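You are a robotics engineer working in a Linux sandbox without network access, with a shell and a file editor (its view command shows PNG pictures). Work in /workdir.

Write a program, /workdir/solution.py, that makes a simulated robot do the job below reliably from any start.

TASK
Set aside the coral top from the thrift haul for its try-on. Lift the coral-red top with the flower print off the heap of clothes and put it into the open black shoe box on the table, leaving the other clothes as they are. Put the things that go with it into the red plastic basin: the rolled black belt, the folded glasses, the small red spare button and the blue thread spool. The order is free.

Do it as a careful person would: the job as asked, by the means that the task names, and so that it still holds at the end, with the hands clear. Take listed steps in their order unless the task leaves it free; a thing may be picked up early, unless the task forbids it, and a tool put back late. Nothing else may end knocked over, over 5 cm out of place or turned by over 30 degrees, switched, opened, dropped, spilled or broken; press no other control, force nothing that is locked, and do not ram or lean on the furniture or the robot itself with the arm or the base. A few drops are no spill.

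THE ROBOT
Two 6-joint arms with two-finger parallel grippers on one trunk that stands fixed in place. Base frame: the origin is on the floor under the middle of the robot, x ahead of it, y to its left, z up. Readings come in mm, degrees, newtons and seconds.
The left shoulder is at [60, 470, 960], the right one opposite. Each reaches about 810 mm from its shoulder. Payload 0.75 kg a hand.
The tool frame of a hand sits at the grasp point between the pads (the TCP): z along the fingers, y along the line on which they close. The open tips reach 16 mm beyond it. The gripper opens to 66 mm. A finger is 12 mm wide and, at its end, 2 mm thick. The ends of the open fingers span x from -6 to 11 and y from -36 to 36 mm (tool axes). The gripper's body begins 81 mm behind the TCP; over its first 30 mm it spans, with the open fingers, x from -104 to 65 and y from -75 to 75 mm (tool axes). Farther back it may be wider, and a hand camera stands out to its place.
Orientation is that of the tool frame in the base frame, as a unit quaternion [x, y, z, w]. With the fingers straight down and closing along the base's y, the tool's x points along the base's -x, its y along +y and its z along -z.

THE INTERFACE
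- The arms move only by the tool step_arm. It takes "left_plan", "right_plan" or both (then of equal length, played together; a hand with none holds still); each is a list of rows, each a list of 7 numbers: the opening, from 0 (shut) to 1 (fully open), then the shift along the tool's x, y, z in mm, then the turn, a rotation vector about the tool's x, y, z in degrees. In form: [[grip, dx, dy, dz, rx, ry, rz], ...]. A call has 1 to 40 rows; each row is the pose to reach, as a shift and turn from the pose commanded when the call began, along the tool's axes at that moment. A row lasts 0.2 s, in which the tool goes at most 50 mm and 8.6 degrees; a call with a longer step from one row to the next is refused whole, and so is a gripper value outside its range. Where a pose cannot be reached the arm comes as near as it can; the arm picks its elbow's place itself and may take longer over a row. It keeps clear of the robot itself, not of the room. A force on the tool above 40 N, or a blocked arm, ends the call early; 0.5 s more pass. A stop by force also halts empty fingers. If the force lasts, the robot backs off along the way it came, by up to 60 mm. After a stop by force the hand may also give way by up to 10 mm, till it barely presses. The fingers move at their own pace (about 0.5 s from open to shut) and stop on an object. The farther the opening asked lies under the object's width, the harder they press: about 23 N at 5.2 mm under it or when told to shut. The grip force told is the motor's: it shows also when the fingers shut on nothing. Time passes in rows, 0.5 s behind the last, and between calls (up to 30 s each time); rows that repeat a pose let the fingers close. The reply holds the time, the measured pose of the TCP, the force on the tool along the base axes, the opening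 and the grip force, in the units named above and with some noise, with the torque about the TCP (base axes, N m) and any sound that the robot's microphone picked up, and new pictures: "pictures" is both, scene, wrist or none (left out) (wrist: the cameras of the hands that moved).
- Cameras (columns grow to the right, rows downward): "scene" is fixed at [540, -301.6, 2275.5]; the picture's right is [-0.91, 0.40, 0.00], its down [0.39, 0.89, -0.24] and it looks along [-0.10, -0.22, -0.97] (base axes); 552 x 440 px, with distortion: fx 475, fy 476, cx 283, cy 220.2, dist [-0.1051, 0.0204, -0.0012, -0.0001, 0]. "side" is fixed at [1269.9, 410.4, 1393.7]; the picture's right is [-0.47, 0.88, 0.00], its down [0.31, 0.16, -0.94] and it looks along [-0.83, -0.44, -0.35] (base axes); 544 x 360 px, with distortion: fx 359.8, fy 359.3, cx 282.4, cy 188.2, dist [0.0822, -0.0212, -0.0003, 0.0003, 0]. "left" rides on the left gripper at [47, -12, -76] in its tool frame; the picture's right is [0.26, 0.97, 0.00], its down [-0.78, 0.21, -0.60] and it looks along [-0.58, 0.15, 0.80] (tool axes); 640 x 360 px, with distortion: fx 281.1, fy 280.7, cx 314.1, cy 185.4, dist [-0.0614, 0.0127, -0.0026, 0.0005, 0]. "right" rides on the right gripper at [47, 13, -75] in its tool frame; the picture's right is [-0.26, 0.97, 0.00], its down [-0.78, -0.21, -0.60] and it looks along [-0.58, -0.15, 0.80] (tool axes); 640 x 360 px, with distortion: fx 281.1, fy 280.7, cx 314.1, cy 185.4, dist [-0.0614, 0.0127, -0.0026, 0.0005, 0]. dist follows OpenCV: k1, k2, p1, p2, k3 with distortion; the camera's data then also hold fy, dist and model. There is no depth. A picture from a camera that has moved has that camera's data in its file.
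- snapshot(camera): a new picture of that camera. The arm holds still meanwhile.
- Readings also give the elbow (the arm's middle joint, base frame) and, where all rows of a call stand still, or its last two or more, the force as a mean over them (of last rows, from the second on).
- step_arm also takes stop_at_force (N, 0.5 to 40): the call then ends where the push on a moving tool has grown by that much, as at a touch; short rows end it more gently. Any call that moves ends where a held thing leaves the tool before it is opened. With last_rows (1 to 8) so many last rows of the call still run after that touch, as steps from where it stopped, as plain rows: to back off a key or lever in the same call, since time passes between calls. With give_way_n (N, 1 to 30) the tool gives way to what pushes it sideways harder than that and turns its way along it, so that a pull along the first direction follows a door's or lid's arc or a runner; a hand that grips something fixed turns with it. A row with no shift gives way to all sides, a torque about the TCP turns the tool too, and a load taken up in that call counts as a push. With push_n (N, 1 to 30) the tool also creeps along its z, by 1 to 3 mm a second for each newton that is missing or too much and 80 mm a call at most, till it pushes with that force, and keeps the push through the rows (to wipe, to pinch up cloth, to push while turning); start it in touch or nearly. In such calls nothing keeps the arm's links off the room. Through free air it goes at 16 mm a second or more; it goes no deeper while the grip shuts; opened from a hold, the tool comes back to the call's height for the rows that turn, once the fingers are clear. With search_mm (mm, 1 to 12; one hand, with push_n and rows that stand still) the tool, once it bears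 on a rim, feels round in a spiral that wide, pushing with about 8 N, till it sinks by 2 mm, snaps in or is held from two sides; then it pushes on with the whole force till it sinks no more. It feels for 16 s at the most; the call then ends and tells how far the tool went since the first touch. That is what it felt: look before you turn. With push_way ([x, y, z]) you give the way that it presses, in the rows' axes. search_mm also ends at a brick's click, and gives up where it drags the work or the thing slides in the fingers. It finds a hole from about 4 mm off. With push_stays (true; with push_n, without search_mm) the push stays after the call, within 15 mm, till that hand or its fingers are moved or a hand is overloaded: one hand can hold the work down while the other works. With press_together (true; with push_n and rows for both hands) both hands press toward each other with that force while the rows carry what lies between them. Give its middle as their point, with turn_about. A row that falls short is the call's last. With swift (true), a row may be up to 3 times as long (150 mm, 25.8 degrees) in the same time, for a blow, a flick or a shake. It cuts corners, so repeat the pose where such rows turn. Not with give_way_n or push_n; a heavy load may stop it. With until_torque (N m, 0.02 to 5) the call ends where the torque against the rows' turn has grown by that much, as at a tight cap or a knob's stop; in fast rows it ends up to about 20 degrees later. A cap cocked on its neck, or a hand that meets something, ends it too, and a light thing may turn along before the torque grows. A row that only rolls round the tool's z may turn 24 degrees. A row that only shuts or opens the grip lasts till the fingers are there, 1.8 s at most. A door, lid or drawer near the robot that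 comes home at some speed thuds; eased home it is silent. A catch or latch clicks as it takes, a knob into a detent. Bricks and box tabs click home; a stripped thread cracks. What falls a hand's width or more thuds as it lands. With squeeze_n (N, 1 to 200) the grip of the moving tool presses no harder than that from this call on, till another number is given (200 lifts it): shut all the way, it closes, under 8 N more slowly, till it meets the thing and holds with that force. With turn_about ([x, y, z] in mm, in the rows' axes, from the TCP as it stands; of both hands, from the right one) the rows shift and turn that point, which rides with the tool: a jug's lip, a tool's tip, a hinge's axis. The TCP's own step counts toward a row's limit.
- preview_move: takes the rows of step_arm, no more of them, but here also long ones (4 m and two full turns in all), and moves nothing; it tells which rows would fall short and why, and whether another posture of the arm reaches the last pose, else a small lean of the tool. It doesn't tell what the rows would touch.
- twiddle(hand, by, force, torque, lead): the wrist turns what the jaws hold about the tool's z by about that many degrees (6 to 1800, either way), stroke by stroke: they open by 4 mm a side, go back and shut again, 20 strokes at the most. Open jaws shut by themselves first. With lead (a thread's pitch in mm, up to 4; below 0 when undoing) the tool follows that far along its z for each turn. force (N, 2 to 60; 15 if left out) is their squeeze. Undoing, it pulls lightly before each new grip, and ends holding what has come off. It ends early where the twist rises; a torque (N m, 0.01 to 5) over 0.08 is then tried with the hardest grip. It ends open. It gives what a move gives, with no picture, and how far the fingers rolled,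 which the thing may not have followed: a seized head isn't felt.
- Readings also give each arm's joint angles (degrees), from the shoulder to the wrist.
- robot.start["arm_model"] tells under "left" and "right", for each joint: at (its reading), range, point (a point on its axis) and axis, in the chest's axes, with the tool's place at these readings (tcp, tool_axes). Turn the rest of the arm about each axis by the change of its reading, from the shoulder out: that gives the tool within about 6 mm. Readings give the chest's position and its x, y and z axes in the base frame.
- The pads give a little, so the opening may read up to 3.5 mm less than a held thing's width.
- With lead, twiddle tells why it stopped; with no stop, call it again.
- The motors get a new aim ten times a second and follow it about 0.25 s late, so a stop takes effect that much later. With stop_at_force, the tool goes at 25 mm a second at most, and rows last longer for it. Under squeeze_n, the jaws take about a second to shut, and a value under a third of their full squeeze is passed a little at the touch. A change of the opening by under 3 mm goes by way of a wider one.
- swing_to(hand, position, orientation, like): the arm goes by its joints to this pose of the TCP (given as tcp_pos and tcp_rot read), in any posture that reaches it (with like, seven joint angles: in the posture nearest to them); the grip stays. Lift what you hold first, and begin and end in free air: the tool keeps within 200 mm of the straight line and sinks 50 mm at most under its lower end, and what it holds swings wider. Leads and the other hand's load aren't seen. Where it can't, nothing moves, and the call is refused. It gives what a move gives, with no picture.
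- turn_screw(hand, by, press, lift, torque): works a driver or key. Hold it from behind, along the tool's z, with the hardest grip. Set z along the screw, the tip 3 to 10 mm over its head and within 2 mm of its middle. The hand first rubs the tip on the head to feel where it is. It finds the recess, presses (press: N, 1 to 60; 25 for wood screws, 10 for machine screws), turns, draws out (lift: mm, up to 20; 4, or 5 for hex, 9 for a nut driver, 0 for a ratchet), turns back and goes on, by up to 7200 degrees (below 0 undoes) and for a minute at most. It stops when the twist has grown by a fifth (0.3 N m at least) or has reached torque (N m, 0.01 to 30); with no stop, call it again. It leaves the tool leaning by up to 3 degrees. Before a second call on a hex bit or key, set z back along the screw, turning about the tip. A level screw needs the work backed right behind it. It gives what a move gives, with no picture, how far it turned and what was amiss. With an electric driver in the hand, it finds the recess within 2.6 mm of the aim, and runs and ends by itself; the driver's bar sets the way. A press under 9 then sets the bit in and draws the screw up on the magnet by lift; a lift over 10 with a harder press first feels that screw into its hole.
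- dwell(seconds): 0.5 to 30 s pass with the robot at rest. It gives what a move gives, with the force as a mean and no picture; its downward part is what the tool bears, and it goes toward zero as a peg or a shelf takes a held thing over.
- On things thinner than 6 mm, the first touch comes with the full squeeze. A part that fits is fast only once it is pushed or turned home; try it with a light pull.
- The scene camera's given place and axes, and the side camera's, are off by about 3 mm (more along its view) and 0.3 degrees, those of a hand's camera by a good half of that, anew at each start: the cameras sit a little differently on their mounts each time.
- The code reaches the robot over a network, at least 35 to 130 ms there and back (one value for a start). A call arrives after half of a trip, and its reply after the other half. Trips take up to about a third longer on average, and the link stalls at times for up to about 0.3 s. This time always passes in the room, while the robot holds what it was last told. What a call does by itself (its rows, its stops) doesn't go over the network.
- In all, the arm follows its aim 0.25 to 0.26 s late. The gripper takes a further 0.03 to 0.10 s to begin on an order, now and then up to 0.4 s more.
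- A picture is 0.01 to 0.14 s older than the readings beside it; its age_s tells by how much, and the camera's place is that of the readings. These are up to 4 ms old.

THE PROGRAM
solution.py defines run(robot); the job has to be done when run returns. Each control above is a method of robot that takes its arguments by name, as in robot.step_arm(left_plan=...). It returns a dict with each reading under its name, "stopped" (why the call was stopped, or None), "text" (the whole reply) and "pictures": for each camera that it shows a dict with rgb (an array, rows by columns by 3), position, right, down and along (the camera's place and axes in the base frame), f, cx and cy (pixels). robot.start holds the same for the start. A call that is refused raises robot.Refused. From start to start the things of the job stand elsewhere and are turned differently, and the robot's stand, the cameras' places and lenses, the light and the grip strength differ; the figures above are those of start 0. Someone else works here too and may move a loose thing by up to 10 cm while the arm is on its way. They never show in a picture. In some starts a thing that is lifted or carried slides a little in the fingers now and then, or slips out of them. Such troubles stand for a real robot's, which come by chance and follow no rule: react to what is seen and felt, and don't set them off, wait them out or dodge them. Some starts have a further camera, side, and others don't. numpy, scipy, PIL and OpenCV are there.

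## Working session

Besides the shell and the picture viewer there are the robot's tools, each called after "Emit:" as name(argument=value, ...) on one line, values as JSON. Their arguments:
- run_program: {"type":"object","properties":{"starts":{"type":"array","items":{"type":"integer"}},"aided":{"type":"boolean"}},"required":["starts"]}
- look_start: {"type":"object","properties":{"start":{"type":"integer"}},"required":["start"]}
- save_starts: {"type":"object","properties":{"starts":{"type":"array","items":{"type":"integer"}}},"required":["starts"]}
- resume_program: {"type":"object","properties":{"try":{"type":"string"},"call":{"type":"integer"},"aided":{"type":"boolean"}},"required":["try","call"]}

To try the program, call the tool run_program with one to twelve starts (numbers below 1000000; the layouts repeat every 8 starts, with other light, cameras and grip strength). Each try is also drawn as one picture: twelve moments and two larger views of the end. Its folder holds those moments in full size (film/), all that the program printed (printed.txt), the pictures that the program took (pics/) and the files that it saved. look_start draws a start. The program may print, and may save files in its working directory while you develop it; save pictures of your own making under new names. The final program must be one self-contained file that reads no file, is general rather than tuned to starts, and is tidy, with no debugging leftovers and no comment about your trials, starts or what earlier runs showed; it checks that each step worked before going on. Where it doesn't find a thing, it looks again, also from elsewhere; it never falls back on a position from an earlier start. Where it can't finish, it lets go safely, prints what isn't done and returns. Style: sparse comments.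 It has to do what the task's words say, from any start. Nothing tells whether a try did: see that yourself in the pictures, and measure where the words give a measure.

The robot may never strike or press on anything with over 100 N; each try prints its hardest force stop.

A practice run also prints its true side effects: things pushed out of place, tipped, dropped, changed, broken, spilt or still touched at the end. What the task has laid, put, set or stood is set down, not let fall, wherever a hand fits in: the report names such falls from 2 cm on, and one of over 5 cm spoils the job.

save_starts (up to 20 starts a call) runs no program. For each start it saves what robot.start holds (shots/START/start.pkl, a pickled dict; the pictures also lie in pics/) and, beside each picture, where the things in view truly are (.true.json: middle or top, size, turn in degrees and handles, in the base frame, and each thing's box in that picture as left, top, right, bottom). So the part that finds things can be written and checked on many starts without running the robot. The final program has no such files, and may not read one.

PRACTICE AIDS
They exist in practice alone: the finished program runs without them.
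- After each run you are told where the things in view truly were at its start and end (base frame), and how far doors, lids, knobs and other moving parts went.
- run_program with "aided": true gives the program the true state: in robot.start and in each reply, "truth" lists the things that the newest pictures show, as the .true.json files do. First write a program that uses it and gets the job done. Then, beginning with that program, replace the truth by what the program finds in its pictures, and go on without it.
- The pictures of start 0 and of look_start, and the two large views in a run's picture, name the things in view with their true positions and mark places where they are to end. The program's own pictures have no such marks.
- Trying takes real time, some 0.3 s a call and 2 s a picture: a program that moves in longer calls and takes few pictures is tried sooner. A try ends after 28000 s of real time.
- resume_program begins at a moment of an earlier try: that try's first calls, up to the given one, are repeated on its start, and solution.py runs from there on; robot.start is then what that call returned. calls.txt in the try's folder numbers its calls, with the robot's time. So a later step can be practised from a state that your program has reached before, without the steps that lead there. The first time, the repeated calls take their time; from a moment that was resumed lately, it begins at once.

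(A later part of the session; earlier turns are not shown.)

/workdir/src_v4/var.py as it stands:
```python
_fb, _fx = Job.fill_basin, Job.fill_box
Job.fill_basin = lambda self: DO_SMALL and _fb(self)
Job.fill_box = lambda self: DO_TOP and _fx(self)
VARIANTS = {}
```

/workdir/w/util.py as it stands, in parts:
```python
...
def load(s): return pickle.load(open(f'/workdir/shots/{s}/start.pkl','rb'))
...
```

```bash
cd /workdir && sed -n 1,300p src/e_job.py
```

```text
# ---------------------------------------------------------------- the job

SMALL = ('button', 'belt', 'spool', 'glasses')
SQUEEZE = {'button': 7, 'belt': 200, 'spool': 20, 'glasses': 12}
SAG, SHUT = 16.0, 2.8


class Job:
    def __init__(self, robot):
        self.robot = robot
        self.troubles = (Trouble, robot.Refused)
        self.arms = [Arm(robot, side) for side in ('left', 'right')]
        self.outward, self.way = 0.0, 1.0
        self.scene_shift = np.zeros(3)
        self.basin = self.box = self.top = self.heap = self.fruit = None
        self.lying, self.contents = {}, {}
        self.held = self.load = None
        self.tried, self.flap, self.boxed = [], None, False

    # -- finding things

    def scene(self):
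        view = View(self.robot.snapshot(camera='scene')['pictures']['scene'])
        for arm in self.arms:
            arm.hide_from(view)
        view.tone, view.eye = view.table_tone(), view.eye + self.scene_shift
        return view

    def without_vessels(self, views):
        hulls = [self.basin.points(self.basin.body())] + ([self.box.points(np.vstack([BOX_CORNERS, self.box.body()]))] if self.box else [])
        return [view.without(hulls, 3) for view in views]

    def without_reds(self, views):
        hulls = [self.basin.points(self.basin.body())] + ([] if self.fruit is None else [np.vstack([self.fruit + 40 * UP, self.fruit - 40 * UP])])
        return [view.without(hulls, 5) for view in views]

    def spot_top(self, view):
        top = find_top(self.without_reds([view]), at_height(self.basin.place, TABLE + 100), 1200, least=15000)
        self.top = self.top if top is None else top

    def spot_large_things(self, view):
        """Looks for basin, box and top where they aren't known yet, and tells whether all are now."""
        self.basin = self.basin or search([view], 'basin', np.array([500.0, 0, 0]), 1300, step=1.5)
        if self.basin:
            self.box = self.box or search([view], 'box', self.basin.place, 800, step=1.5)
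            if self.top is None:
                self.spot_top(view)
        return self.basin and self.box and self.top is not None

    def get_bearings(self):
        """Finds the large things from above, else with the arms swung aside, else from the hands; and chooses the arm."""
        found, views = self.spot_large_things(self.scene()), []
        for swing in (50, -30, 10):
            if not found:
                for arm in self.arms:
                    arm.travel([[swing * np.sign(arm.shoulder[1]), 330, 1100, 0, -15, 0]], pictures='wrist')
                    views.append(arm.view())
                found = self.spot_large_things(self.scene())
        for view in views:
            view.tone = view.table_tone()
            found = found or self.spot_large_things(view)
        if not self.basin:
            raise Trouble('the basin is nowhere to be seen')
        self.arm = min(self.arms, key=lambda arm: apart(arm.shoulder, self.basin.place))
        self.outward = bearing(self.basin.place - self.arm.shoulder)
        crowded = self.box.place if self.box else self.arm.shoulder * [1, 0, 1]
        self.way = np.sign(wrap(self.outward - bearing((crowded if self.top is None else middle_of(self.top)) - self.arm.shoulder)))

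    def station(self, angle, radius, height, lean=0, spin=0):
        """Polar coordinates of a place to look from, with the angle counted from the basin toward the free table."""
        return [self.outward + self.way * angle, radius, TABLE + height, 0, -lean, self.way * spin]

    def sweep(self, stations):
        replies = []
        for station in stations:
            self.arm.travel([self.station(*station)], pictures='wrist')
            replies.append(self.arm.reply)
        return replies

    def look_over(self, stations):
        self.arm.opening = FULL_GAP
        self.move(*self.arm.from_polar(self.station(*stations[0])))
        return [self.arm.view(reply) for reply in self.sweep(stations)]

    def survey(self):
        """Looks over the free table, which also tells how the arm's readings are off."""
        replies = self.sweep([(angle, 330, 270) for angle in (0, 15, 30, 45)])
        scene = self.scene()
        self.box = search([scene], 'box', self.basin.place, 800, step=1.5) or self.box
        self.spot_top(scene)
        self.heap = None if self.top is None else middle_of(self.top)
        self.fruit = find_fruit(self.without_vessels([scene])[0], self.basin.place, self.heap)
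        for aside in (0, 10, 20):
            replies += self.sweep([(38 + aside, 440, 210, -15, 25), (30 + aside, 400, 200, 20), (25 + aside, 540, 200, 12, -20),
                                   (15 + aside, 470, 210, -15, -25), (aside, 480, 240)])
            ties = self.arm.calibrate(replies)
            dbg('cal', ties, self.arm.error, self.arm.mount)
            if ties > 120:
                break
        else:
            raise Trouble("the hand's pictures do not agree with each other")
        views = [self.arm.view(reply) for reply in replies]
        from_above, from_near = locate([scene], 'basin', self.basin.place, 50, 1.5), locate(views, 'basin', self.basin.place, 50)
        dbg('basin', from_above.place, from_above.score, from_near.place, from_near.score, from_near.seen)
        if min(from_above.score, from_near.score) > GOOD['basin'][0]:
            self.scene_shift = from_near.place - from_above.place
            scene.eye = scene.eye + self.scene_shift
        self.basin = from_near if from_near.score > GOOD['basin'][0] else from_above
        if self.box:
            self.box = locate([scene, *views], 'box', self.box.place + self.scene_shift, 20, 1.5)
            dbg('box', self.box.place, self.box.yaw, self.box.score)
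        self.lying = {name: self.spot(views, name) for name in SMALL}

    def in_the_open(self, place):
        return (180 < apart(place, self.arm.shoulder) < 800 and apart(place, self.basin.place) > BASIN_FLOOR + 8
                and (self.fruit is None or apart(place, self.fruit).min() > 45)
                and (self.heap is None or apart(place, self.heap) > 280)
                and not (self.box and (abs((place - self.box.place) @ turn('z', self.box.yaw)) < BOX_CORNERS[0])[:2].all()))

    def spot(self, views, name):
        centre = self.arm.shoulder + 450 * heading(self.outward + 25 * self.way)
        thing = search(self.without_vessels(views), name, centre, 520, self.in_the_open)
        dbg('spot', name, thing and (thing.place, thing.yaw, thing.shape.pose, thing.score, thing.seen))
        return thing

    def hunt(self, name):
        """Looks for a thing over the whole table within reach, and last from above."""
        for stations in ([(angle, 330, 270) for angle in (0, 15, 30, 45)],
                         [(angle, 480, 250) for angle in (60, 45, 30, 15, 0, -15)],
                         [(angle, 260, 230, -15) for angle in (-15, 10, 35, 60, 80)]):
            thing = self.spot(self.look_over(stations), name)
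            if thing:
                return thing
        return self.spot([self.scene()], name)

    def views_of(self, place, height, offsets):
        """Pictures of a place from an upright hand that stands back from it toward the shoulder, and aside."""
        arm, views = self.arm, []
        for back, aside in offsets:
            radius = np.clip(apart(place, arm.shoulder) - back, 220, 555)
            p, R = arm.from_polar([bearing(place - arm.shoulder) + np.degrees(aside / radius), radius, TABLE + height, 0, 0, 0])
            self.move(p + UP * max(self.ground().rise(carried(p, R, self.outline()), 18) + SAG, 0), R, pictures='wrist')
            views.append(arm.view(load=self.load))
        return views

    def inspect(self, name, hunts=2):
        """A close look at a thing, wherever it has got to."""
        thing = self.lying.get(name)
        for _ in range(5):
            if not thing and hunts:
                thing, hunts = self.hunt(name), hunts - 1
            if not thing:
                break
            views = self.views_of(thing.place, 145, [(85, 20), (25, -20)])
            self.follow_vessels(views)
            views = self.without_vessels(views)
            for other, known in self.lying.items():
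                if known and other != name:
                    self.lying[other] = self.follow(views, other, known)
            fit = locate(views, name, thing.place, 125)
            dbg('inspect', name, fit.place, fit.yaw, fit.shape.pose, fit.score, fit.seen)
            if fit.score < GOOD[name][0] or fit.seen < 0.5 or not self.in_the_open(fit.place):
                thing = None
            elif apart(fit.place, thing.place) > 25:
                thing = fit
            else:
                self.lying[name] = with_buckle(views, fit) if name == 'belt' else fit
                return self.lying[name], views
        self.lying[name] = None
        raise Trouble('it is nowhere to be seen')

    def follow(self, views, name, known):
        """Where a thing that may lie in the way is now, as far as the views tell."""
        still = slide(views, known.shape, known.place, 10, [known.yaw], 1.0)
        if still.seen < 0.8 or still.score > GOOD[name][0] * 0.8:
            return known
        fit = locate(views, name, known.place, 110)
        return fit if fit.score > GOOD[name][0] and self.in_the_open(fit.place) else known

    def follow_box(self, views):
        still = slide(views, self.box.shape, self.box.place, 9, [self.box.yaw], 1.5)
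        dbg('box still', still.place - self.box.place, still.score, still.seen)
        if still.seen > 0.8 and still.score < 1.5 * GOOD['box'][0]:
            fit = locate(views, 'box', self.box.place, 130, 1.5)
            dbg('box anew', fit.place - self.box.place, fit.score, fit.seen)
            if fit.seen > 0.8 and fit.score > max(GOOD['box'][0], still.score + 0.12):
                self.box = fit

    def follow_vessels(self, views):
        """Makes sure of where box and basin stand. Tells whether the arm had to go and look."""
        views = [self.scene(), *views]
        if self.box:
            self.follow_box(views[:1])
        still = slide(views, self.basin.shape, self.basin.place, 12, [0], 1.0)
        dbg('basin still', still.place - self.basin.place, still.score, still.seen)
        if still.score > GOOD['basin'][0] and apart(still.place, self.basin.place) < (6 if still.seen > 0.8 else 9):
            return False
        fit = locate(views, 'basin', self.basin.place, 130, 1.5)
        near = fit.place if fit.score > GOOD['basin'][0] else self.basin.place
        fit = locate(self.views_of(near, 230, [(190, 60), (190, -60)]) + [self.scene()], 'basin', near, 130)
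        dbg('basin anew', fit.place - self.basin.place, fit.score, fit.seen)
        if fit.score < GOOD['basin'][0]:
            raise Trouble('the basin is no longer to be seen')
        shift = fit.place - self.basin.place
        if length(shift) > 4:
            self.contents = {name: replace(thing, place=thing.place + shift) for name, thing in self.contents.items()}
            self.basin = fit
        return True

    # -- moving among things

    def ground(self, without=None):
        ground = Ground(self.arm.shoulder)
        ground.add_basin(self.basin.place)
        if self.box:
            ground.add_box(self.box)
        if self.heap is not None and without != 'top':
            ground.add(at_height(self.heap, 0) + ring(230, TABLE + 125))
        if self.fruit is not None:
            ground.add(self.fruit + 60 * UP)
            ground.add(at_height(self.fruit.mean(0), 0) + ring(152, TABLE + 122))
        for name, thing in [*self.lying.items(), *self.contents.items()]:
            if thing and name != without:
                ground.add_thing(name, thing)
        return ground

    def outline(self):
        points = hand_points(self.arm.opening if self.load is None else self.arm.gap)
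        return points if self.load is None else np.vstack([points, self.load])

    def move(self, p, R, drop=0.0, pace=42.0, **options):
        """Travels to a pose by the way that need go least high, and comes down on it by at least drop."""
        arm, ground = self.arm, self.ground()
        if not arm.aim_known:
            arm.regain_aim()
        start, end = arm.polar(*arm.pose()), arm.polar(p, R)
        first, last, ways = start.copy(), end.copy(), []
        first[2] = last[2] = TABLE + 140
        for detour, between in ((0, []), (8, [np.r_[first[0], last[1:]]]), (8, [np.r_[last[0], first[1:]]])):
            way = [first, *between, last]
            poses = [arm.from_polar(first)] + [pose for a, b in zip(way, way[1:]) for pose in arm.leg(a, b, 15)]
            over = first[2] + ground.rise(carried(*map(np.array, zip(*poses)), self.outline()), 18).max() + SAG + 6
            ways.append((max(over, end[2] + drop) + detour, detour, way))
        cost, detour, way = min(ways, key=lambda way: way[0])
        way = np.array(way)
        way[:, 2] = cost - detour
        way[0, 2] = max(way[0, 2], start[2])
        arm.travel([*way, end], pace, **options)

    def lower(self, p, R, step=12.0):
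        """Goes straight down to a pose in short steps. Returns how far above it the hand was held up."""
        arm, balks = self.arm, 0
        while (height := arm.pose()[0][2] - p[2]) > 2 and balks < 2:
            down = min(height / np.ceil(height / step), 6 if balks else step)
            arm.lead([(p + (height - down) * UP, R)], 7)
            balks = balks + 1 if p[2] + height - arm.pose()[0][2] < 0.4 * down else 0
            balks += 2 * (arm.upward_force > 15)
        return height if height > 2 else 0.0

    def check_hold(self, least=SHUT, most=FULL_GAP):
        if not least < self.arm.gap < most:
            raise Trouble('it is not in the fingers')

    def recover(self, name):
        """After a mishap: notes what has left the fingers, frees them, and rises."""
        arm = self.arm
        if self.held and (arm.gap < SHUT or 'left the tool' in arm.reply['text']):
            place = arm.pose()[0]
            if name in SMALL and apart(place, self.basin.place) < BASIN_RIM - 15:
                self.contents[name], self.lying[name] = replace(self.held[0], place=at_height(place, BASIN_FLOOR_Z)), None
            elif name in SMALL:
                self.lying[name] = replace(self.held[0], place=at_height(place, TABLE))
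            self.held = self.load = None
        if not self.held and arm.opening < arm.gap + 3:
            arm.grip(max(arm.gap + 14, 30))
        if not arm.aim_known:
            arm.regain_aim()
        arm.rise(max(TABLE + (130 if name in SMALL else 220) - arm.pose()[0][2], 10))

    def attempt(self, step, name):
        try:
            return step(name)
        except self.troubles as trouble:
            print(f'{name}: {trouble}')
            dbg(f'{name}: {trouble}')
        for _ in range(3):
            with suppress(*self.troubles):
                return self.recover(name)

    # -- the small things

    def release_for(self, name, thing, grips):
        spots = spots_in_basin(name, thing, self.basin.place, self.contents, self.outward)
        cost, i, release = best_release(self.arm, self.ground(without=name), thing, grips, spots)
        dbg('plan', name, 'pick', grips.cost[i], self.arm.polar(*grips[i].on(thing.place, thing.yaw)), 'total', cost, 'release', release.place - self.basin.place, self.arm.polar(*grips[i].on(release.place, release.yaw)))
        if not np.isfinite(cost) or release.place[2] > BASIN_RIM_Z - 10:
            raise Trouble('there is no way to set it down in the basin')
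        return grips[[i]], release
```

```bash
cd /workdir && sed -n 300,600p src/e_job.py
```

```text
        return grips[[i]], release

    def choose_grip(self, name, thing):
        grips = grips_for(name, thing)
        grips.cost = pick_costs(self.arm, self.ground(without=name), thing, grips)
        order = np.argsort(grips.cost)
        order = order[grips.cost[order] < BLOCKED]
        if not len(order):
            raise Trouble('the hand has no way to it')
        if name == 'button' or not grips.firm[order[0]]:
            return grips[order[:1]]
        order = order[grips.firm[order]]
        leans = grips.R[order, 2, 0].round(2)
        few = np.concatenate([order[leans == lean][:24] for lean in np.unique(leans)])
        return self.release_for(name, thing, grips[few])[0]

    def pick(self, name):
        arm = self.arm
        arm.opening = FULL_GAP
        thing, views = self.inspect(name)
        grip = self.choose_grip(name, thing)
        p, R = grip[0].on(thing.place, thing.yaw)
        arm.opening = grip.opening
        self.move(at_height(p, TABLE + thing.body()[:, 2].max() + TIP + 30), R, drop=40, pictures='wrist')
        last = self.without_vessels([arm.view()])
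        check = slide(last, thing.shape, thing.place, 24, [thing.yaw], 1.0)
        dbg('check', check.place - thing.place, check.score, check.seen)
        if check.seen > 0.3 and (check.score < 0.5 * GOOD[name][0] or apart(check.place, thing.place) > 12):
            raise Trouble('it has moved')
        thing = replace(thing, place=slide(views + last, thing.shape, thing.place, 6, [thing.yaw], 1.0).place)
        p, R = grip[0].on(thing.place, thing.yaw)
        if name == 'button':
            if self.lower(p + 6 * UP, R) or self.touch_table(p):
                raise Trouble('the fingers met something beside it')
        elif self.lower(p, R) > (11 if name == 'belt' else 7):
            raise Trouble('the fingers came down on it')
        miss = arm.pose()[0] - p
        dbg('at grip', miss)
        peek(self, 'before grip', name)
        if name == 'button':
            with suppress(Trouble):
                arm.grip(grip.width - 0.7, squeeze_n=200)
        arm.grip(0, squeeze_n=SQUEEZE[name])
        peek(self, 'gripped', name)
        if not grip.firm[0]:
            return self.drag(name, thing, grip)
        self.check_hold(0.55 * grip.width, min(1.2 * grip.width + 2, grip.opening - 4))
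        grip.p[0] += (miss - R[:, 1] * (miss @ R[:, 1])) @ turn('z', thing.yaw)
        if name == 'belt' and thing.shape.pose == 'flat':
            grip.p[0, :2] *= (BELT_OUTER - arm.gap / 2) / length(grip.p[0, :2])
        self.held, self.load, self.lying[name] = (thing, grip), (thing.body() - grip.p[0]) @ grip.R[0], None
        arm.rise(45)
        peek(self, 'lifted', name)
        self.check_hold()

    def touch_table(self, p):
        """Lowers the fingertips until they just meet the table. Tells whether something else stopped them sooner."""
        arm, gap, lags = self.arm, self.arm.gap, []
        for _ in range(8):
            lags.append(arm.reading()[0][2] - arm.aim[0][2])
            height, held_up = arm.pose()[0][2] - p[2], lags[-1] - min(lags)
            if held_up > (2.2 if height < 0.8 else 4 if height < 5 else 6) or (height < 5 and abs(arm.gap - gap) > 0.35):
                break
            arm.play([(arm.aim[0] - 2.5 * UP, arm.aim[1])] * 2)
        dbg('touch', arm.pose()[0] - p)
        return height > 7

    def drag(self, name, thing, grip):
        """Draws a thing away from what keeps the hand from a firm grip."""
        arm, ground, (p, R) = self.arm, self.ground(without=name), self.arm.pose()
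        self.check_hold()
        shifts = 45 * heading(bearing(-np.sign(R[2, 1]) * R[:, 1]) + np.array([0, 25, -25, 50, -50]))
        points = np.vstack([thing.points(thing.body()), carried(p, R, hand_points(grip.opening))])
        shift = shifts[ground.rise(points + shifts[:, None], 10).clip(3).argmin()]
        arm.lead([(p + shift + UP, R)], 6)
        arm.grip(grip.opening)
        peek(self, 'dragged', name)
        self.lying[name] = replace(thing, place=thing.place + shift)
        arm.rise(60, 10)

    def set_down(self, name):
        arm, (thing, grips) = self.arm, self.held
        grips = grips.tipped(np.arange(-40, 41, 5)) if name == 'button' else grips
        for look in (True, True, False):
            grip, release = self.release_for(name, thing, grips)
            p, R = grip[0].on(release.place, release.yaw)
            self.move(p + (BASIN_RIM_Z + SAG + 8 - release.place[2]) * UP, R, pace=30)
            self.check_hold()
            if not (look and self.follow_vessels([arm.look(self.load)])):
                break
        arm.lead([(p + max(BASIN_FLOOR_Z + 66 - release.place[2], 24) * UP, R)])
        self.check_hold()
        short = self.lower(p, R)
        dbg('release', arm.pose()[0] - p, short, release.place)
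        peek(self, 'down', name, 'basin')
        self.held = self.load = None
        self.contents[name] = replace(release, place=at_height(release.place + arm.pose()[0] - p, BASIN_FLOOR_Z + short))
        arm.grip(max(grip.parting, arm.gap + 8))
        arm.rise(75, 10)
        peek(self, 'left', name, 'basin')

    def put_back(self, name):
        thing, grip = self.held
        p, R = grip[0].on(thing.place, thing.yaw)
        with suppress(*self.troubles):
            self.move(p + 50 * UP, R)
            self.lower(p, R)
        self.held, self.load, self.lying[name] = None, None, thing
        self.arm.grip(grip.opening)
        self.arm.rise(75, 10)

    def check_table(self, _):
        """Looks over the table once more: what still lies there is not in the basin."""
        views = self.look_over([(angle, 380, 270) for angle in (0, 15, 30, 45)])
        self.lying = {name: self.spot(views, name) for name in SMALL}
        for name in list(self.contents):
            with suppress(Trouble):
                self.inspect(name, hunts=0)
                del self.contents[name]

    def fill_basin(self):
        """Brings each small thing over; one that is hard to get is tried again when the others are out of its way."""
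        for _ in range(3):
            for name in np.repeat(SMALL, 3).tolist():
                if name not in self.contents:
                    self.attempt(self.pick, name)
                for step in (self.set_down, self.set_down, self.set_down, self.put_back):
                    if self.held:
                        self.attempt(step, name)
            self.attempt(self.check_table, 'table')
            if len(self.contents) == len(SMALL):
                break

    # -- the top

    def inspect_top(self):
        """Finds the top's height and outline from close by."""
        arm, views = self.arm, []
        middle = middle_of(self.top)
        radius = np.clip(apart(middle, arm.shoulder) - 190, 220, 530)
        for aside, out in ((60, 0), (-60, 0), (0, 40)):
            self.move(*arm.from_polar([bearing(middle - arm.shoulder) + np.degrees(aside / radius), radius + out, TABLE + 310, 0, -20, 0]), pictures='wrist')
            views += self.without_reds([arm.view()])
        height, score = print_height(views, middle, 70)
        top = find_top(views, at_height(middle, height - 12), 300, 2.0)
        dbg('top', middle, height, score, None if top is None else middle_of(top))
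        if top is None or score < 0.3:
            raise Trouble('it is not where it was seen')
        self.top = top

    def take_top(self, name):
        arm = self.arm
        arm.opening = FULL_GAP
        self.inspect_top()
        p, R, inward = grip_on_top(arm, self.ground(without=name), self.top, self.box, self.tried)
        dbg('grip on top', p, arm.polar(p, R), inward)
        self.move(p - 115 * R[:, 2], R, pictures='wrist')
        near = find_top(self.without_reds([arm.view()]), at_height(p, self.top[0, 2]), 220, 1.5, 2000)
        edge = np.zeros((0, 3)) if near is None else along_outline(near, 2) - p
        shift = min(edge[abs(edge @ np.cross(UP, inward)) < 35] @ inward + TOP_BITE, default=np.inf)
        dbg('edge shift', shift)
        self.tried.append(p)
        if abs(shift) > 28:
            raise Trouble('its edge is not where it was seen')
        p = p + shift * inward
        arm.lead([(p + 62 * UP, R)])
        arm.lead([(p + 35 * UP, R), (p, R)], 12)
        dbg('plunged', (arm.pose()[0] - p) @ inward, (arm.pose()[0] - p)[2])
        arm.grip(0, squeeze_n=200)
        self.check_hold()
        self.held = (p, R, np.sign(inward @ R[:, 1]))
        over = arm.polar(at_height(0.7 * middle_of(self.top) + 0.3 * self.box.place, BOX_RIM_Z + self.hang()), R)
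        over[1] = min(over[1], 560)
        arm.travel([arm.leaning(arm.polar(*arm.pose()) + [0, 0, 130, 0, 0, 0]), arm.leaning(over)], 35)
        peek(self, 'lifted', 'top')
        self.check_hold()

    def hang(self):
        """How far the top may hang below the hand: held by its outer layer alone, it opens out."""
        return 310 if self.arm.gap > TOP_LAYERS else 420

    def along_box(self, yaw):
        """An upright hand, turned by yaw or half a turn more against the box, whichever is nearer."""
        spin = self.arm.polar(*self.arm.pose())[5]
        return min((hand_frame(self.box.yaw + yaw + flip) for flip in (0, 180)), key=lambda R: abs(self.arm.polar(self.box.place, R)[5] - spin))

    def lay_top(self, _):
        """Lets the top's lower end down by one long wall of the box, and lays the rest over toward the other."""
        arm = self.arm
        self.follow_box([self.scene()])
        here, R = arm.polar(*arm.pose()), self.along_box(0)
        high, touching, low = (arm.leaning(arm.polar(at_height(self.box.place + offset * self.held[2] * R[:, 1], z), R))
                               for offset, z in ((-10, BOX_RIM_Z + self.hang()), (15, BOX_FLOOR_Z + self.hang() - 50), (-18, BOX_FLOOR_Z + 65)))
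        arm.travel([arm.leaning(np.r_[here[:2], high[2], here[3:]])] * int(here[2] < high[2] - 30) + [high], 30)
        peek(self, 'over', 'top', 'box')
        self.check_hold()
        arm.travel([touching, low], 25)
        peek(self, 'down', 'top', 'box')
        self.held = None
        arm.grip(45)
        arm.rise(130, 25)
        peek(self, 'left', 'top', 'box')

    def put_top_back(self, _):
        p, R, _ = self.held
        with suppress(*self.troubles):
            self.arm.travel([self.arm.leaning(self.arm.polar(p + height * UP, R)) for height in (self.hang(), 20)], 25)
        self.held = None
        self.arm.grip(FULL_GAP)
        self.arm.rise(130, 25)

    def tuck_in(self, _):
        """Pinches the top inside the rim that a flap of it lies over, and draws it up and over to the box's other side."""
        arm, R = self.arm, self.along_box(90)
        pinch, far = self.box.points(np.array([[1, 1, 0], [-0.7, -0.4, 0]]) * self.flap) + [[0, 0, 58], [0, 0, 80]]
        arm.opening = FULL_GAP
        self.move(at_height(pinch, BOX_RIM_Z + 70), R)
        arm.lead([(pinch, R)], 12)
        arm.grip(0, squeeze_n=200)
        peek(self, 'pinched', 'top', 'box')
        arm.lead([(at_height(0.7 * pinch + 0.3 * far, BOX_RIM_Z + 20), R), (at_height(far, BOX_RIM_Z + 100), R), (far, R)], 25)
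        arm.grip(45)
        arm.rise(130, 25)
        peek(self, 'tucked', 'top', 'box')

    def check_box(self, _):
        """Looks from the hand and from above whether coral shows inside the box's rim, and nowhere beyond it."""
        self.arm.opening, self.flap = FULL_GAP, None
        views = self.views_of(self.box.place, 330, [(60, 0)])
        self.move(*self.arm.from_polar(self.station(40, 350, 300)))
        views = self.without_reds([*views, self.scene()])
        self.follow_box(views[1:])
        inside, outside = (max(cells, key=len) for cells in zip(*(coral_at(self.box, view) for view in views)))
        dbg('boxed', [[len(cells) for cells in coral_at(self.box, view)] for view in views])
        if len(inside) < 700:
            self.spot_top(views[1])
        elif len(outside) > 15:
            within = inside[(abs(inside) < BOX_CORNERS[0] - [70, 38, -np.inf]).all(1)]
            self.flap = min(within, key=lambda cell: apart(cell, outside.mean(0)), default=None)
            dbg('flap', outside.mean(0), self.flap)
        else:
            self.boxed = True

    def fill_box(self):
        for station in ((45, 330, 270), (80, 260, 300)):
            if not self.box or self.top is None:
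                self.spot_large_things(*self.look_over([station]))
                self.spot_large_things(self.scene())
        if not self.box or self.top is None:
            raise Trouble(f"the {'top' if self.box else 'box'} is nowhere to be seen")
        self.spot_top(self.scene())
        for _ in range(7):
            beyond = length(along_outline(self.top, 10) - self.arm.shoulder).min() - self.arm.span
            if beyond > 0:
                raise Trouble(f'the top lies {beyond:.0f} mm beyond the reach of the arm')
            self.attempt(self.take_top if self.flap is None else self.tuck_in, 'top')
            for step in (self.lay_top, self.lay_top, self.lay_top, self.put_top_back):
                if self.held:
                    self.attempt(step, 'top')
            self.attempt(self.check_box, 'top')
            if self.boxed:
                break

    def report(self):
        undone = [f'the {name} into the basin' for name in SMALL if name not in self.contents] + ['the top into the box'] * (not self.boxed)
        print('Not done: ' + ', '.join(undone) + '.' if undone else 'Done.')


def run(robot):
    job = Job(robot)
    try:
        job.get_bearings()
        job.survey()
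        job.fill_basin()
        job.fill_box()
    except job.troubles as trouble:
        print(trouble)
    job.report()
```

```bash
cd /workdir; ls shots/3/pics; cat shots/3/pics/000_scene.true.json | python3 -c "
import json,sys
d=json.load(sys.stdin)
print(json.dumps(d)[:5000])"
```

```text
000_left.json
000_left.png
000_left.true.json
000_right.json
000_right.png
000_right.true.json
000_scene.json
000_scene.png
000_scene.true.json
000_side.json
000_side.png
000_side.true.json
{"time_s": 0.0, "things": [{"name": "rolled belt", "centre": [418.0, 770.0, 779.0], "size": [124.0, 86.0, 38.0], "yaw": 33.0, "tilt": 1, "foot_top_z": [759.0, 798.0], "box": [118, 200, 153, 248]}, {"name": "red plastic basin", "centre": [672.0, 644.0, 798.0], "size": [184.0, 179.0, 76.0], "yaw": -45.0, "tilt": 0, "foot_top_z": [760.0, 836.0], "box": [192, 132, 264, 203]}, {"name": "folded glasses", "centre": [378.0, 612.0, 781.0], "size": [138.0, 50.0, 41.0], "yaw": -66.0, "tilt": 0, "foot_top_z": [760.0, 801.0], "box": [147, 261, 200, 284]}, {"name": "button", "centre": [540.0, 591.0, 762.0], "size": [22.0, 21.0, 4.0], "yaw": 20.0, "tilt": 0, "foot_top_z": [760.0, 764.0], "box": [214, 221, 223, 230]}, {"name": "thread spool", "centre": [610.0, 820.0, 781.0], "size": [28.0, 28.0, 43.0], "yaw": 63.0, "tilt": 0, "foot_top_z": [760.0, 803.0], "box": [156, 148, 170, 162]}, {"name": "coral print fleece top", "centre": [1008.0, 114.0, 850.0], "corners": [[1151.0, 154.0, 838.0], [1001.0, 283.0, 830.0], [856.0, 97.0, 840.0], [1014.0, -21.0, 851.0]], "top_z": 880.0, "own_corners": [[982.0, 280.0, 842.0], [1001.0, 283.0, 830.0], [1030.0, 230.0, 851.0], [1015.0, 226.0, 853.0]], "lies_open": 0.33, "neck": [1125.0, 119.0, 816.0], "box": [415, 120, 522, 227]}, {"name": "shoe box", "centre": [643.0, 405.0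, 820.0], "size": [311.0, 191.0, 116.0], "yaw": -46.0, "tilt": 1, "foot_top_z": [760.0, 880.0], "box": [230, 178, 371, 278]}]}
```

View /workdir/shots/3/pics/000_scene.png

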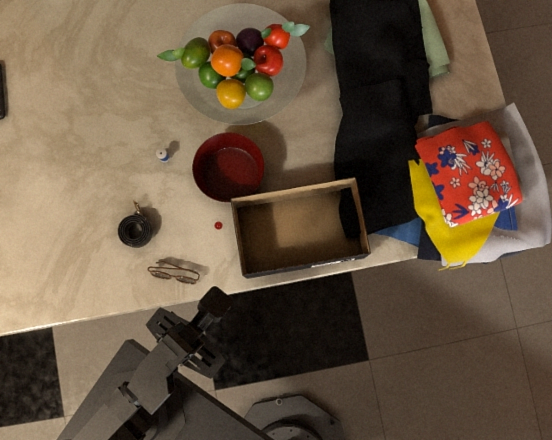

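```bash
cd /workdir && cat src/dbg.py && cat src_v5/var.py | head -40; for s in 40 48 56; do echo == $s; grep -n -i 'button\|touch\|at grip' runs/021_start$s/out.txt | cut -c1-260 | head -40; done
```

```text
# ---- dev harness
import pickle as _pk, time as _tm, traceback as _tb
np.set_printoptions(suppress=True, precision=1, linewidth=200)
_OUT = open('out.txt', 'w')
_LOG = []
def dbg(*a):
    print(*a, file=_OUT, flush=True)
class _Proxy:
    def __init__(s, robot):
        s._r = robot; s.start = robot.start; s.Refused = robot.Refused; s.n = 0
        _LOG.append(('start', {}, dict(robot.start)))
    def __getattr__(s, name):
        f = getattr(s._r, name)
        def call(**kw):
            t0 = _tm.time(); r = f(**kw); s.n += 1
            _LOG.append((name, kw, dict(r)))
            side = 'left' if 'left_plan' in kw or kw.get('hand') == 'left' or kw.get('camera') == 'left' else 'right'
            rows = kw.get(side + '_plan', [])
            if name != 'snapshot':
                a = ARMS.get(side); e = ''
                if a is not None and rows:
                    aim = a.aim[0] + a.aim[1] @ np.array(rows[-1][1:4]); e = np.array(r[side + '_tcp_pos']) - aim
                f3 = lambda v, d=0: ','.join(f'{x:.{d}f}' for x in v)
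                miss = a.as_true(*a.reading(r))[0] - WANT.pop(side) if side in WANT else []
                dbg(f"  #{s.n} n{len(rows)} t{r['t']:.0f} p={f3(a.as_true(*a.reading(r))[0])} miss={f3(miss,1)} lag={f3(e)} F={f3(r[side+'_wrist_force'])} g={r[side+'_finger_gap']}/{r[side+'_grasp_force']:.0f}", ('SLOW %.0f' % (_tm.time()-t0)) if _tm.time()-t0 > 15 else '', ('STOP ' + str(r['stopped'])) if r['stopped'] else '', *[l[:200] for l in r['text'].split('\n') if any(w in l for w in ('thud', 'short', 'click', 'sound'))])
            else:
                dbg(f"  #{s.n} snap {kw['camera']}")
            return r
        return call
ARMS = {}
_arm_init = Arm.__init__
def _init(self, robot, side):
    _arm_init(self, robot, side); ARMS[side] = self
Arm.__init__ = _init
WANT = {}
_lead = Arm.lead
def _lead2(self, poses, *a, **k):
    WANT[self.side] = poses[-1][0]; _lead(self, poses, *a, **k)
Arm.lead = _lead2
KEYS = dict(belt='rolled belt', spool='thread spool', glasses='folded glasses', button='button', basin='red plastic basin', box='shoe box', top='coral print fleece top')
def peek(job, tag, *names):
    if 'truth' not in job.robot.start: return
    r = job.robot.snapshot(camera=job.arm.side)
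    dbg('   PEEK', tag, *[f"{n}:{[int(x) for x in t['centre']]} y{t.get('yaw')} t{t.get('tilt')} z{t.get('foot_top_z')}" for n in names for t in r['truth'] if t['name'] == KEYS[n]])
def side_view(job):
    if 'side' in job.robot.start['pictures']: job.robot.snapshot(camera='side')
IDS = {(540.0, -301.6, 2275.5): 0, (905.4, 276.8, 2024.4): 1, (515.9, 502.7, 2029.2): 2, (455.3, 319.5, 2138.5): 3, (573.1, 294.8, 2087.3): 4, (766.6, -512.3, 2214.5): 5, (932.3, 541.4, 2339.6): 6, (768.3, -152.7, 2193.3): 7, (518.1, -668.2, 2249.9): 8, (586.0, 578.1, 2030.2): 9, (464.1, 697.4, 2332.6): 10, (670.9, 604.9, 2059.1): 11, (582.3, -83.3, 2067.4): 12, (431.1, -304.1, 2293.2): 13, (333.7, 502.7, 2046.7): 14, (586.3, -419.1, 2262.1): 15, (319.5, -492.6, 2288.2): 16, (613.2, 579.1, 2026.9): 17, (313.7, 487.6, 2030.0): 18, (837.7, 471.0, 2051.2): 19, (368.7, 403.6, 2065.4): 20, (377.7, -262.5, 2295.2): 21, (588.8, 491.0, 2056.6): 22, (561.9, -834.5, 2189.5): 23, (95.0, -448.3, 2281.7): 24, (734.4, 526.2, 2024.4): 25, (720.8, 310.4, 2040.7): 26, (235.7, 422.4, 2104.2): 27, (646.2, -112.6, 2052.8): 28, (571.1, -539.4, 2265.7): 29, (225.4, 460.7, 2037.8): 30, (708.4, -448.2, 2232.0): 31, (771.9, -504.2, 2201.5): 32, (535.8, 348.3, 2095.8): 33, (707.6, 413.2, 2023.6): 34, (532.5, 6.8, 2117.4): 35, (551.2, 327.3, 2084.4): 36, (353.7, -474.2, 2289.3): 37, (347.0, 554.0, 2031.3): 38, (703.7, -329.7, 2234.0): 39}
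DO_SMALL = DO_TOP = 1
VARIANTS = {}
_run = run
def run(robot):
    v = VARIANTS.get(IDS.get(tuple(round(float(x), 1) for x in robot.start['pictures']['scene']['position'])), {}); globals().update(v); dbg('variant', v)
    try:
        _run(_Proxy(robot))
    except ZeroDivisionError:
        print('not boxed in one round')
    except Exception:
        dbg(_tb.format_exc()); print(_tb.format_exc()[-600:])
    _pk.dump(_LOG, open('log.pkl', 'wb'))
    _pk.dump({k: (a.error, a.tone, a.mount) for k, a in ARMS.items()}, open('cal.pkl', 'wb'))
_fb, _fx, _lay = Job.fill_basin, Job.fill_box, Job.lay_top
Job.fill_basin = lambda self: DO_SMALL and _fb(self)
Job.fill_box = lambda self: DO_TOP and _fx(self)
LAY_SHIFT = None
def _lay2(self, name):
    global LAY_SHIFT
    if LAY_SHIFT is None: return _lay(self, name)
    box, fb, R = self.box, self.follow_box, self.along_box(0)
    self.box = replace(box, place=box.place + LAY_SHIFT[0] * R[:, 0] + LAY_SHIFT[1] * self.held[2] * R[:, 1]); self.follow_box = lambda v: None; LAY_SHIFT = None
    try: _lay(self, name)
    finally: self.box, self.follow_box = box, fb
Job.lay_top = _lay2
T = dict(DO_SMALL=0); S = dict(DO_TOP=0)
VARIANTS = {17: T, 18: dict(T, TOP_BITE=32), 21: dict(T, TOP_BITE=40, TOP_LAYERS=0.1), 22: dict(T, LAY_SHIFT=(0, 50)), 23: dict(T, LAY_SHIFT=(105, 0)),
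            25: dict(T, TOP_BITE=24), 27: S, 32: S}
== 40
16:spot button (array([ 657.4, -653.2,  760. ]), 0, 'flat', np.float32(0.59973335), np.float32(4.3456573))
29:inspect button [ 657.5 -654.5  760. ] 0 flat 0.78276277 2.0
38:touch [-1.8  2.6  0.8]
39:at grip [-1.8  2.6  0.8]
41:   PEEK before grip button:[659, -653, 762] y99.0 t0 z[760.0, 764.0]
45:   PEEK gripped button:[658, -662, 762] y117.0 t0 z[760.0, 764.0]
46:button: it is not in the fingers
54:inspect button [ 655.  -663.9  760. ] 0 flat 0.7743377 1.9992255
55:button: the hand has no way to it
63:inspect button [ 655.3 -663.8  760. ] 0 flat 0.77371615 1.9702685
73:touch [-1.8 -0.7  0. ]
74:at grip [-1.8 -0.7  0. ]
76:   PEEK before grip button:[657, -663, 762] y116.0 t0 z[760.0, 764.0]
80:   PEEK gripped button:[654, -663, 763] y117.0 t7 z[760.0, 766.0]
83:   PEEK lifted button:[654, -663, 807] y117.0 t6 z[804.0, 810.0]
84:plan button pick 3.0 [-18.2 626.6 781.8 -17.6  -9.4 -61.8] total 3.0 release [ 24. -32.   5.] [-29.9 613.7 786.8  -6.9 -18.8 -20.1]
100:   PEEK down button:[594, -775, 772] y148.0 t19 z[767.0, 777.0] basin:[573, -743, 798] y-135.0 t0 z[760.0, 836.0]
104:   PEEK left button:[594, -775, 766] y147.0 t0 z[764.0, 768.0] basin:[573, -743, 798] y-135.0 t0 z[760.0, 836.0]
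139:at grip [ 2.4 -0.2  2. ]
187:at grip [ 0.7 -0.8  0.7]
232:at grip [ 0.5  0.4 -0.5]
264:spot button None
== 48
16:spot button (array([ 656.8, -653.5,  760. ]), 0, 'flat', np.float32(0.4821515), np.float32(4.2856445))
25:inspect button [ 657.5 -654.2  760. ] 0 flat 0.7720453 2.0
33:touch [ 0.1 -0.1  0.7]
34:at grip [ 0.1 -0.1  0.7]
36:   PEEK before grip button:[659, -653, 762] y99.0 t0 z[760.0, 764.0]
40:   PEEK gripped button:[659, -654, 762] y94.0 t1 z[760.0, 764.0]
43:   PEEK lifted button:[660, -653, 807] y94.0 t1 z[805.0, 809.0]
44:plan button pick 0.75 [-17.1 624.5 781.  -22.6 -11.3 -71.6] total 0.75 release [40.  0.  5.] [-26.5 613.  786.   18.2 -17.6  37.8]
59:   PEEK down button:[611, -739, 766] y-167.0 t1 z[764.0, 768.0] basin:[573, -743, 798] y-135.0 t0 z[760.0, 836.0]
63:   PEEK left button:[611, -739, 766] y-167.0 t0 z[764.0, 768.0] basin:[573, -743, 798] y-135.0 t0 z[760.0, 836.0]
80:at grip [ 1.6 -0.1  3.1]
125:at grip [0.7 1.  1. ]
187:at grip [0.1 0.1 0.6]
218:spot button None
== 56
16:spot button (array([ 657.1, -653.8,  760. ]), 0, 'flat', np.float32(0.6794481), np.float32(4.150103))
25:inspect button [ 657.7 -654.3  760. ] 0 flat 0.8114325 2.0
36:touch [-0.8  0.3  0.3]
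37:at grip [-0.8  0.3  0.3]
39:   PEEK before grip button:[659, -653, 762] y99.0 t0 z[760.0, 764.0]
44:   PEEK gripped button:[663, -666, 762] y94.0 t0 z[760.0, 764.0]
45:button: it is not in the fingers
55:inspect button [ 661.  -666.7  760. ] 0 flat 0.807265 1.9977171
64:touch [0.6 0.3 0.6]
65:at grip [0.6 0.3 0.6]
67:   PEEK before grip button:[663, -666, 762] y94.0 t0 z[760.0, 764.0]
71:   PEEK gripped button:[663, -666, 762] y93.0 t0 z[760.0, 764.0]
74:   PEEK lifted button:[661, -665, 800] y93.0 t0 z[798.0, 802.0]
75:plan button pick 2.25 [-18.3 632.2 782.7 -17.7 -10.  -70. ] total 2.25 release [ 32. -24.   5.] [-28.9 617.4 787.7  -3.5 -20.  -19.4]
90:   PEEK down button:[602, -767, 769] y134.0 t15 z[764.0, 773.0] basin:[573, -743, 798] y-135.0 t0 z[760.0, 836.0]
94:   PEEK left button:[602, -767, 766] y134.0 t0 z[764.0, 768.0] basin:[573, -743, 798] y-135.0 t0 z[760.0, 836.0]
108:at grip [ 0.1 -2.2 -1.3]
150:at grip [-0.1  1.4 -3.5]
211:at grip [ 1.  -1.7  0.1]
241:spot button None
```

```bash
cd /workdir && sed -n 25,75p runs/021_start56/out.txt | cut -c1-200; sed -n 29,47p runs/021_start40/out.txt | cut -c1-200; sed -n 25,43p runs/021_start48/out.txt | cut -c1-200; grep -h '^cal' runs/021_start{40,48,56}/out.txt; ls runs/021_start56/pics | head -40
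```

```text
inspect button [ 657.7 -654.3  760. ] 0 flat 0.8114325 2.0
  #15 n19 t58 p=660,-653,815 miss=3.9,-0.9,5.3 lag=3,-1,4 F=8,-1,5 g=32.9/0  
check [ 0.  -0.5  0. ] 0.8334314 1.0
  #16 n3 t59 p=654,-652,801 miss=-2.2,0.2,-4.7 lag=0,-1,-2 F=14,-3,2 g=32.9/0  
  #17 n3 t60 p=659,-653,798 miss=2.4,-0.2,4.8 lag=-1,-0,-1 F=-30,4,4 g=32.9/0  
  #18 n2 t62 p=658,-652,791 miss=1.3,0.5,-0.5 lag=0,0,-1 F=-32,4,3 g=32.9/0  
  #19 n2 t62 p=658,-652,789 miss=1.6,0.3,4.0 lag=2,0,3 F=10,-2,4 g=32.9/0  
  #20 n2 t63 p=657,-652,784 miss=0.0,0.4,-1.2 lag=2,1,1 F=-16,1,2 g=32.9/0  
  #21 n2 t64 p=656,-652,782 miss= lag=1,1,2 F=-4,0,4 g=32.9/0  
  #22 n2 t66 p=655,-652,780 miss= lag=1,1,2 F=-25,4,6 g=32.9/0  
  #23 n2 t66 p=656,-652,780 miss= lag=1,1,4 F=-13,3,8 g=33.3/2  
touch [-0.8  0.3  0.3]
at grip [-0.8  0.3  0.3]
  #24 snap right
   PEEK before grip button:[659, -653, 762] y99.0 t0 z[760.0, 764.0]
  #25 n1 t69 p=657,-651,779 miss= lag=2,2,4 F=-26,3,2 g=21.1/2  STOP stopped in row 1 (right hand): the held thing left the tool; the commanded pose is now the measured one
  #26 n1 t70 p=658,-651,781 miss= lag=1,-0,2 F=-13,3,2 g=24.8/0  
  #27 n1 t72 p=658,-651,781 miss= lag=1,-0,2 F=4,0,1 g=1.9/0  
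  #28 snap right
   PEEK gripped button:[663, -666, 762] y94.0 t0 z[760.0, 764.0]
button: it is not in the fingers
  #29 n1 t73 p=658,-651,781 miss= lag=1,-0,2 F=4,0,1 g=30.0/0  
  #30 n13 t76 p=658,-651,926 miss=1.4,-0.5,14.9 lag=-1,-0,-17 F=-10,0,-8 g=30.0/0  
  #31 n0 t77 p=649,-650,909 miss= lag= F=39,-5,1 g=30.0/0  
  #32 n3 t78 p=646,-649,915 miss=-2.1,0.7,-4.5 lag=-3,0,-11 F=-28,4,-3 g=30.0/0  
  #33 n15 t82 p=581,-610,902 miss=-1.0,0.4,-2.6 lag=-1,1,-26 F=26,-6,-1 g=65.9/0  
  #34 n8 t84 p=581,-650,901 miss=-3.2,2.8,-4.0 lag=-3,4,-9 F=-21,8,-2 g=65.9/0  
  #35 snap scene
box still [ 1.2 -1.   0. ] 0.45236483 1.1944187
basin still [2.2 1.2 0. ] 0.59382945 1.6454749
inspect button [ 661.  -666.7  760. ] 0 flat 0.807265 1.9977171
  #36 n20 t89 p=659,-664,802 miss=-0.5,-0.3,-8.1 lag=-1,-0,-9 F=8,-2,4 g=32.9/0  
check [ 0.4 -0.3  0. ] 0.8108425 1.0
  #37 n3 t90 p=659,-663,794 miss=-0.8,0.5,0.2 lag=-2,0,-8 F=-1,-1,6 g=32.9/0  
  #38 n4 t92 p=661,-663,788 miss=1.3,0.1,2.8 lag=-5,1,-11 F=-28,4,5 g=32.9/0  
  #39 n2 t93 p=661,-663,784 miss=0.9,0.4,-1.5 lag=-3,1,-10 F=-22,2,3 g=32.9/0  
  #40 n2 t94 p=661,-663,783 miss= lag=-3,1,-8 F=-12,1,4 g=32.9/0  
  #41 n2 t95 p=661,-663,781 miss= lag=-3,1,-7 F=-3,1,4 g=32.9/0  
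  #42 n2 t96 p=661,-663,780 miss= lag=-3,1,-6 F=-6,1,6 g=33.3/0  
touch [0.6 0.3 0.6]
at grip [0.6 0.3 0.6]
  #43 snap right
   PEEK before grip button:[663, -666, 762] y94.0 t0 z[760.0, 764.0]
  #44 n1 t97 p=661,-663,780 miss= lag=-2,1,-6 F=8,-0,4 g=21.1/3  
  #45 n1 t98 p=661,-663,780 miss= lag=-2,1,-6 F=-32,4,7 g=21.1/6  
  #46 snap right
   PEEK gripped button:[663, -666, 762] y93.0 t0 z[760.0, 764.0]
  #47 n6 t100 p=659,-663,818 miss=-1.9,0.7,-6.7 lag=-9,2,-39 F=-2,0,-8 g=21.1/6  
  #48 snap right
   PEEK lifted button:[661, -665, 800] y93.0 t0 z[798.0, 802.0]
plan button pick 2.25 [-18.3 632.2 782.7 -17.7 -10.  -70. ] total 2.25 release [ 32. -24.   5.] [-28.9 617.4 787.7  -3.5 -20.  -19.4]
inspect button [ 657.5 -654.5  760. ] 0 flat 0.78276277 2.0
  #18 n22 t68 p=657,-654,811 miss=0.8,-1.5,1.3 lag=0,-2,1 F=10,-2,5 g=33.0/0  
check [-0.3  1.6  0. ] 0.799597 1.0
  #19 n3 t70 p=655,-652,800 miss=-0.9,0.5,-2.8 lag=-1,-1,-1 F=-26,3,2 g=33.0/0  
  #20 n3 t71 p=656,-650,787 miss=-0.6,2.2,-5.4 lag=-1,1,-7 F=17,-3,1 g=33.0/0  
  #21 n2 t72 p=655,-650,785 miss= lag=-2,1,-6 F=8,-2,1 g=33.0/0  
  #22 n2 t73 p=656,-650,785 miss= lag=-1,1,-4 F=-33,4,3 g=33.0/0  
  #23 n2 t74 p=655,-650,782 miss= lag=-2,1,-4 F=-28,4,4 g=33.0/0  
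  #24 n2 t75 p=655,-650,780 miss= lag=-2,1,-4 F=-29,4,5 g=33.0/0  
touch [-1.8  2.6  0.8]
at grip [-1.8  2.6  0.8]
  #25 snap right
   PEEK before grip button:[659, -653, 762] y99.0 t0 z[760.0, 764.0]
  #26 n1 t76 p=655,-650,781 miss= lag=-2,1,-3 F=-25,3,5 g=20.0/0  
  #27 n1 t78 p=655,-649,780 miss= lag=-2,2,-4 F=-32,4,5 g=1.9/0  
  #28 snap right
   PEEK gripped button:[658, -662, 762] y117.0 t0 z[760.0, 764.0]
button: it is not in the fingers
  #29 n1 t80 p=655,-649,780 miss= lag=-1,2,-4 F=15,-2,-0 g=30.1/0  
inspect button [ 657.5 -654.2  760. ] 0 flat 0.7720453 2.0
  #15 n18 t56 p=656,-651,804 miss=-0.3,1.0,-6.2 lag=-1,1,-6 F=-35,4,3 g=33.0/0  
check [0.5 1.  0. ] 0.80815434 1.0
  #16 n3 t58 p=657,-651,796 miss=0.8,0.7,1.3 lag=-0,2,-5 F=15,-2,3 g=33.0/0  
  #17 n3 t59 p=656,-652,784 miss=-0.6,-0.2,-1.2 lag=-1,1,-6 F=-16,1,3 g=33.0/0  
  #18 n2 t60 p=657,-652,784 miss= lag=0,1,-3 F=6,-0,4 g=33.0/0  
  #19 n2 t61 p=657,-652,782 miss= lag=0,1,-2 F=-5,0,5 g=33.0/0  
  #20 n2 t62 p=657,-652,780 miss= lag=0,1,-2 F=-6,1,6 g=33.0/0  
touch [ 0.1 -0.1  0.7]
at grip [ 0.1 -0.1  0.7]
  #21 snap right
   PEEK before grip button:[659, -653, 762] y99.0 t0 z[760.0, 764.0]
  #22 n1 t63 p=657,-652,780 miss= lag=0,1,-2 F=5,1,5 g=21.1/4  
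  #23 n1 t64 p=657,-652,779 miss= lag=1,1,-3 F=17,-2,5 g=20.9/6  
  #24 snap right
   PEEK gripped button:[659, -654, 762] y94.0 t1 z[760.0, 764.0]
  #25 n7 t66 p=657,-651,824 miss=-0.2,1.5,-0.2 lag=-6,3,-31 F=6,-1,-8 g=20.9/6  
  #26 snap right
   PEEK lifted button:[660, -653, 807] y94.0 t1 z[805.0, 809.0]
cal 692 [ 0.3 -0.1 -0.8  0.6 -0.1] [-1.5 -0.4 -0. ]
cal 717 [ 0.  -0.4 -0.8  1.  -0.3] [0.3 1.  0.4]
cal 805 [ 0.1 -0.  -1.   0.5 -0.1] [ 0.4  0.4 -2.9]
000_left.json
000_left.png
000_right.json
000_right.png
000_scene.json
000_scene.png
000_side.json
000_side.png
001_scene.json
001_scene.png
002_right.json
002_right.png
003_right.json
003_right.png
005_right.json
005_right.png
006_right.json
006_right.png
007_scene.json
007_scene.png
008_right.json
008_right.png
009_right.json
009_right.png
011_right.json
011_right.png
012_right.json
012_right.png
013_right.json
013_right.png
015_right.json
015_right.png
017_right.json
017_right.png
018_scene.json
018_scene.png
019_right.json
019_right.png
030_right.json
030_right.png
```

```bash
cd /workdir && cat > w/btn_pics.py <<'EOF'
import pickle, sys, numpy as np, cv2
rows=[]
for run, calls in (('021_start56',(24,28,43,46)),('021_start40',(25,28,None,None)),('021_start48',(21,24,None,None))):
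    log=pickle.load(open(f'runs/{run}/log.pkl','rb'))
    ims=[]
    for c in calls:
        if c is None: ims.append(np.zeros((360,400,3),np.uint8)); continue
        rgb=log[c][2]['pictures']['right']['rgb']
        ims.append(cv2.resize(rgb[140:230+20,262:362+22], (400,360), interpolation=cv2.INTER_CUBIC))
    rows.append(np.hstack(ims))
cv2.imwrite('w/btn_pics.png', cv2.cvtColor(np.vstack(rows),cv2.COLOR_RGB2BGR))
EOF
python3 w/btn_pics.py
```

```text
(no output)
```

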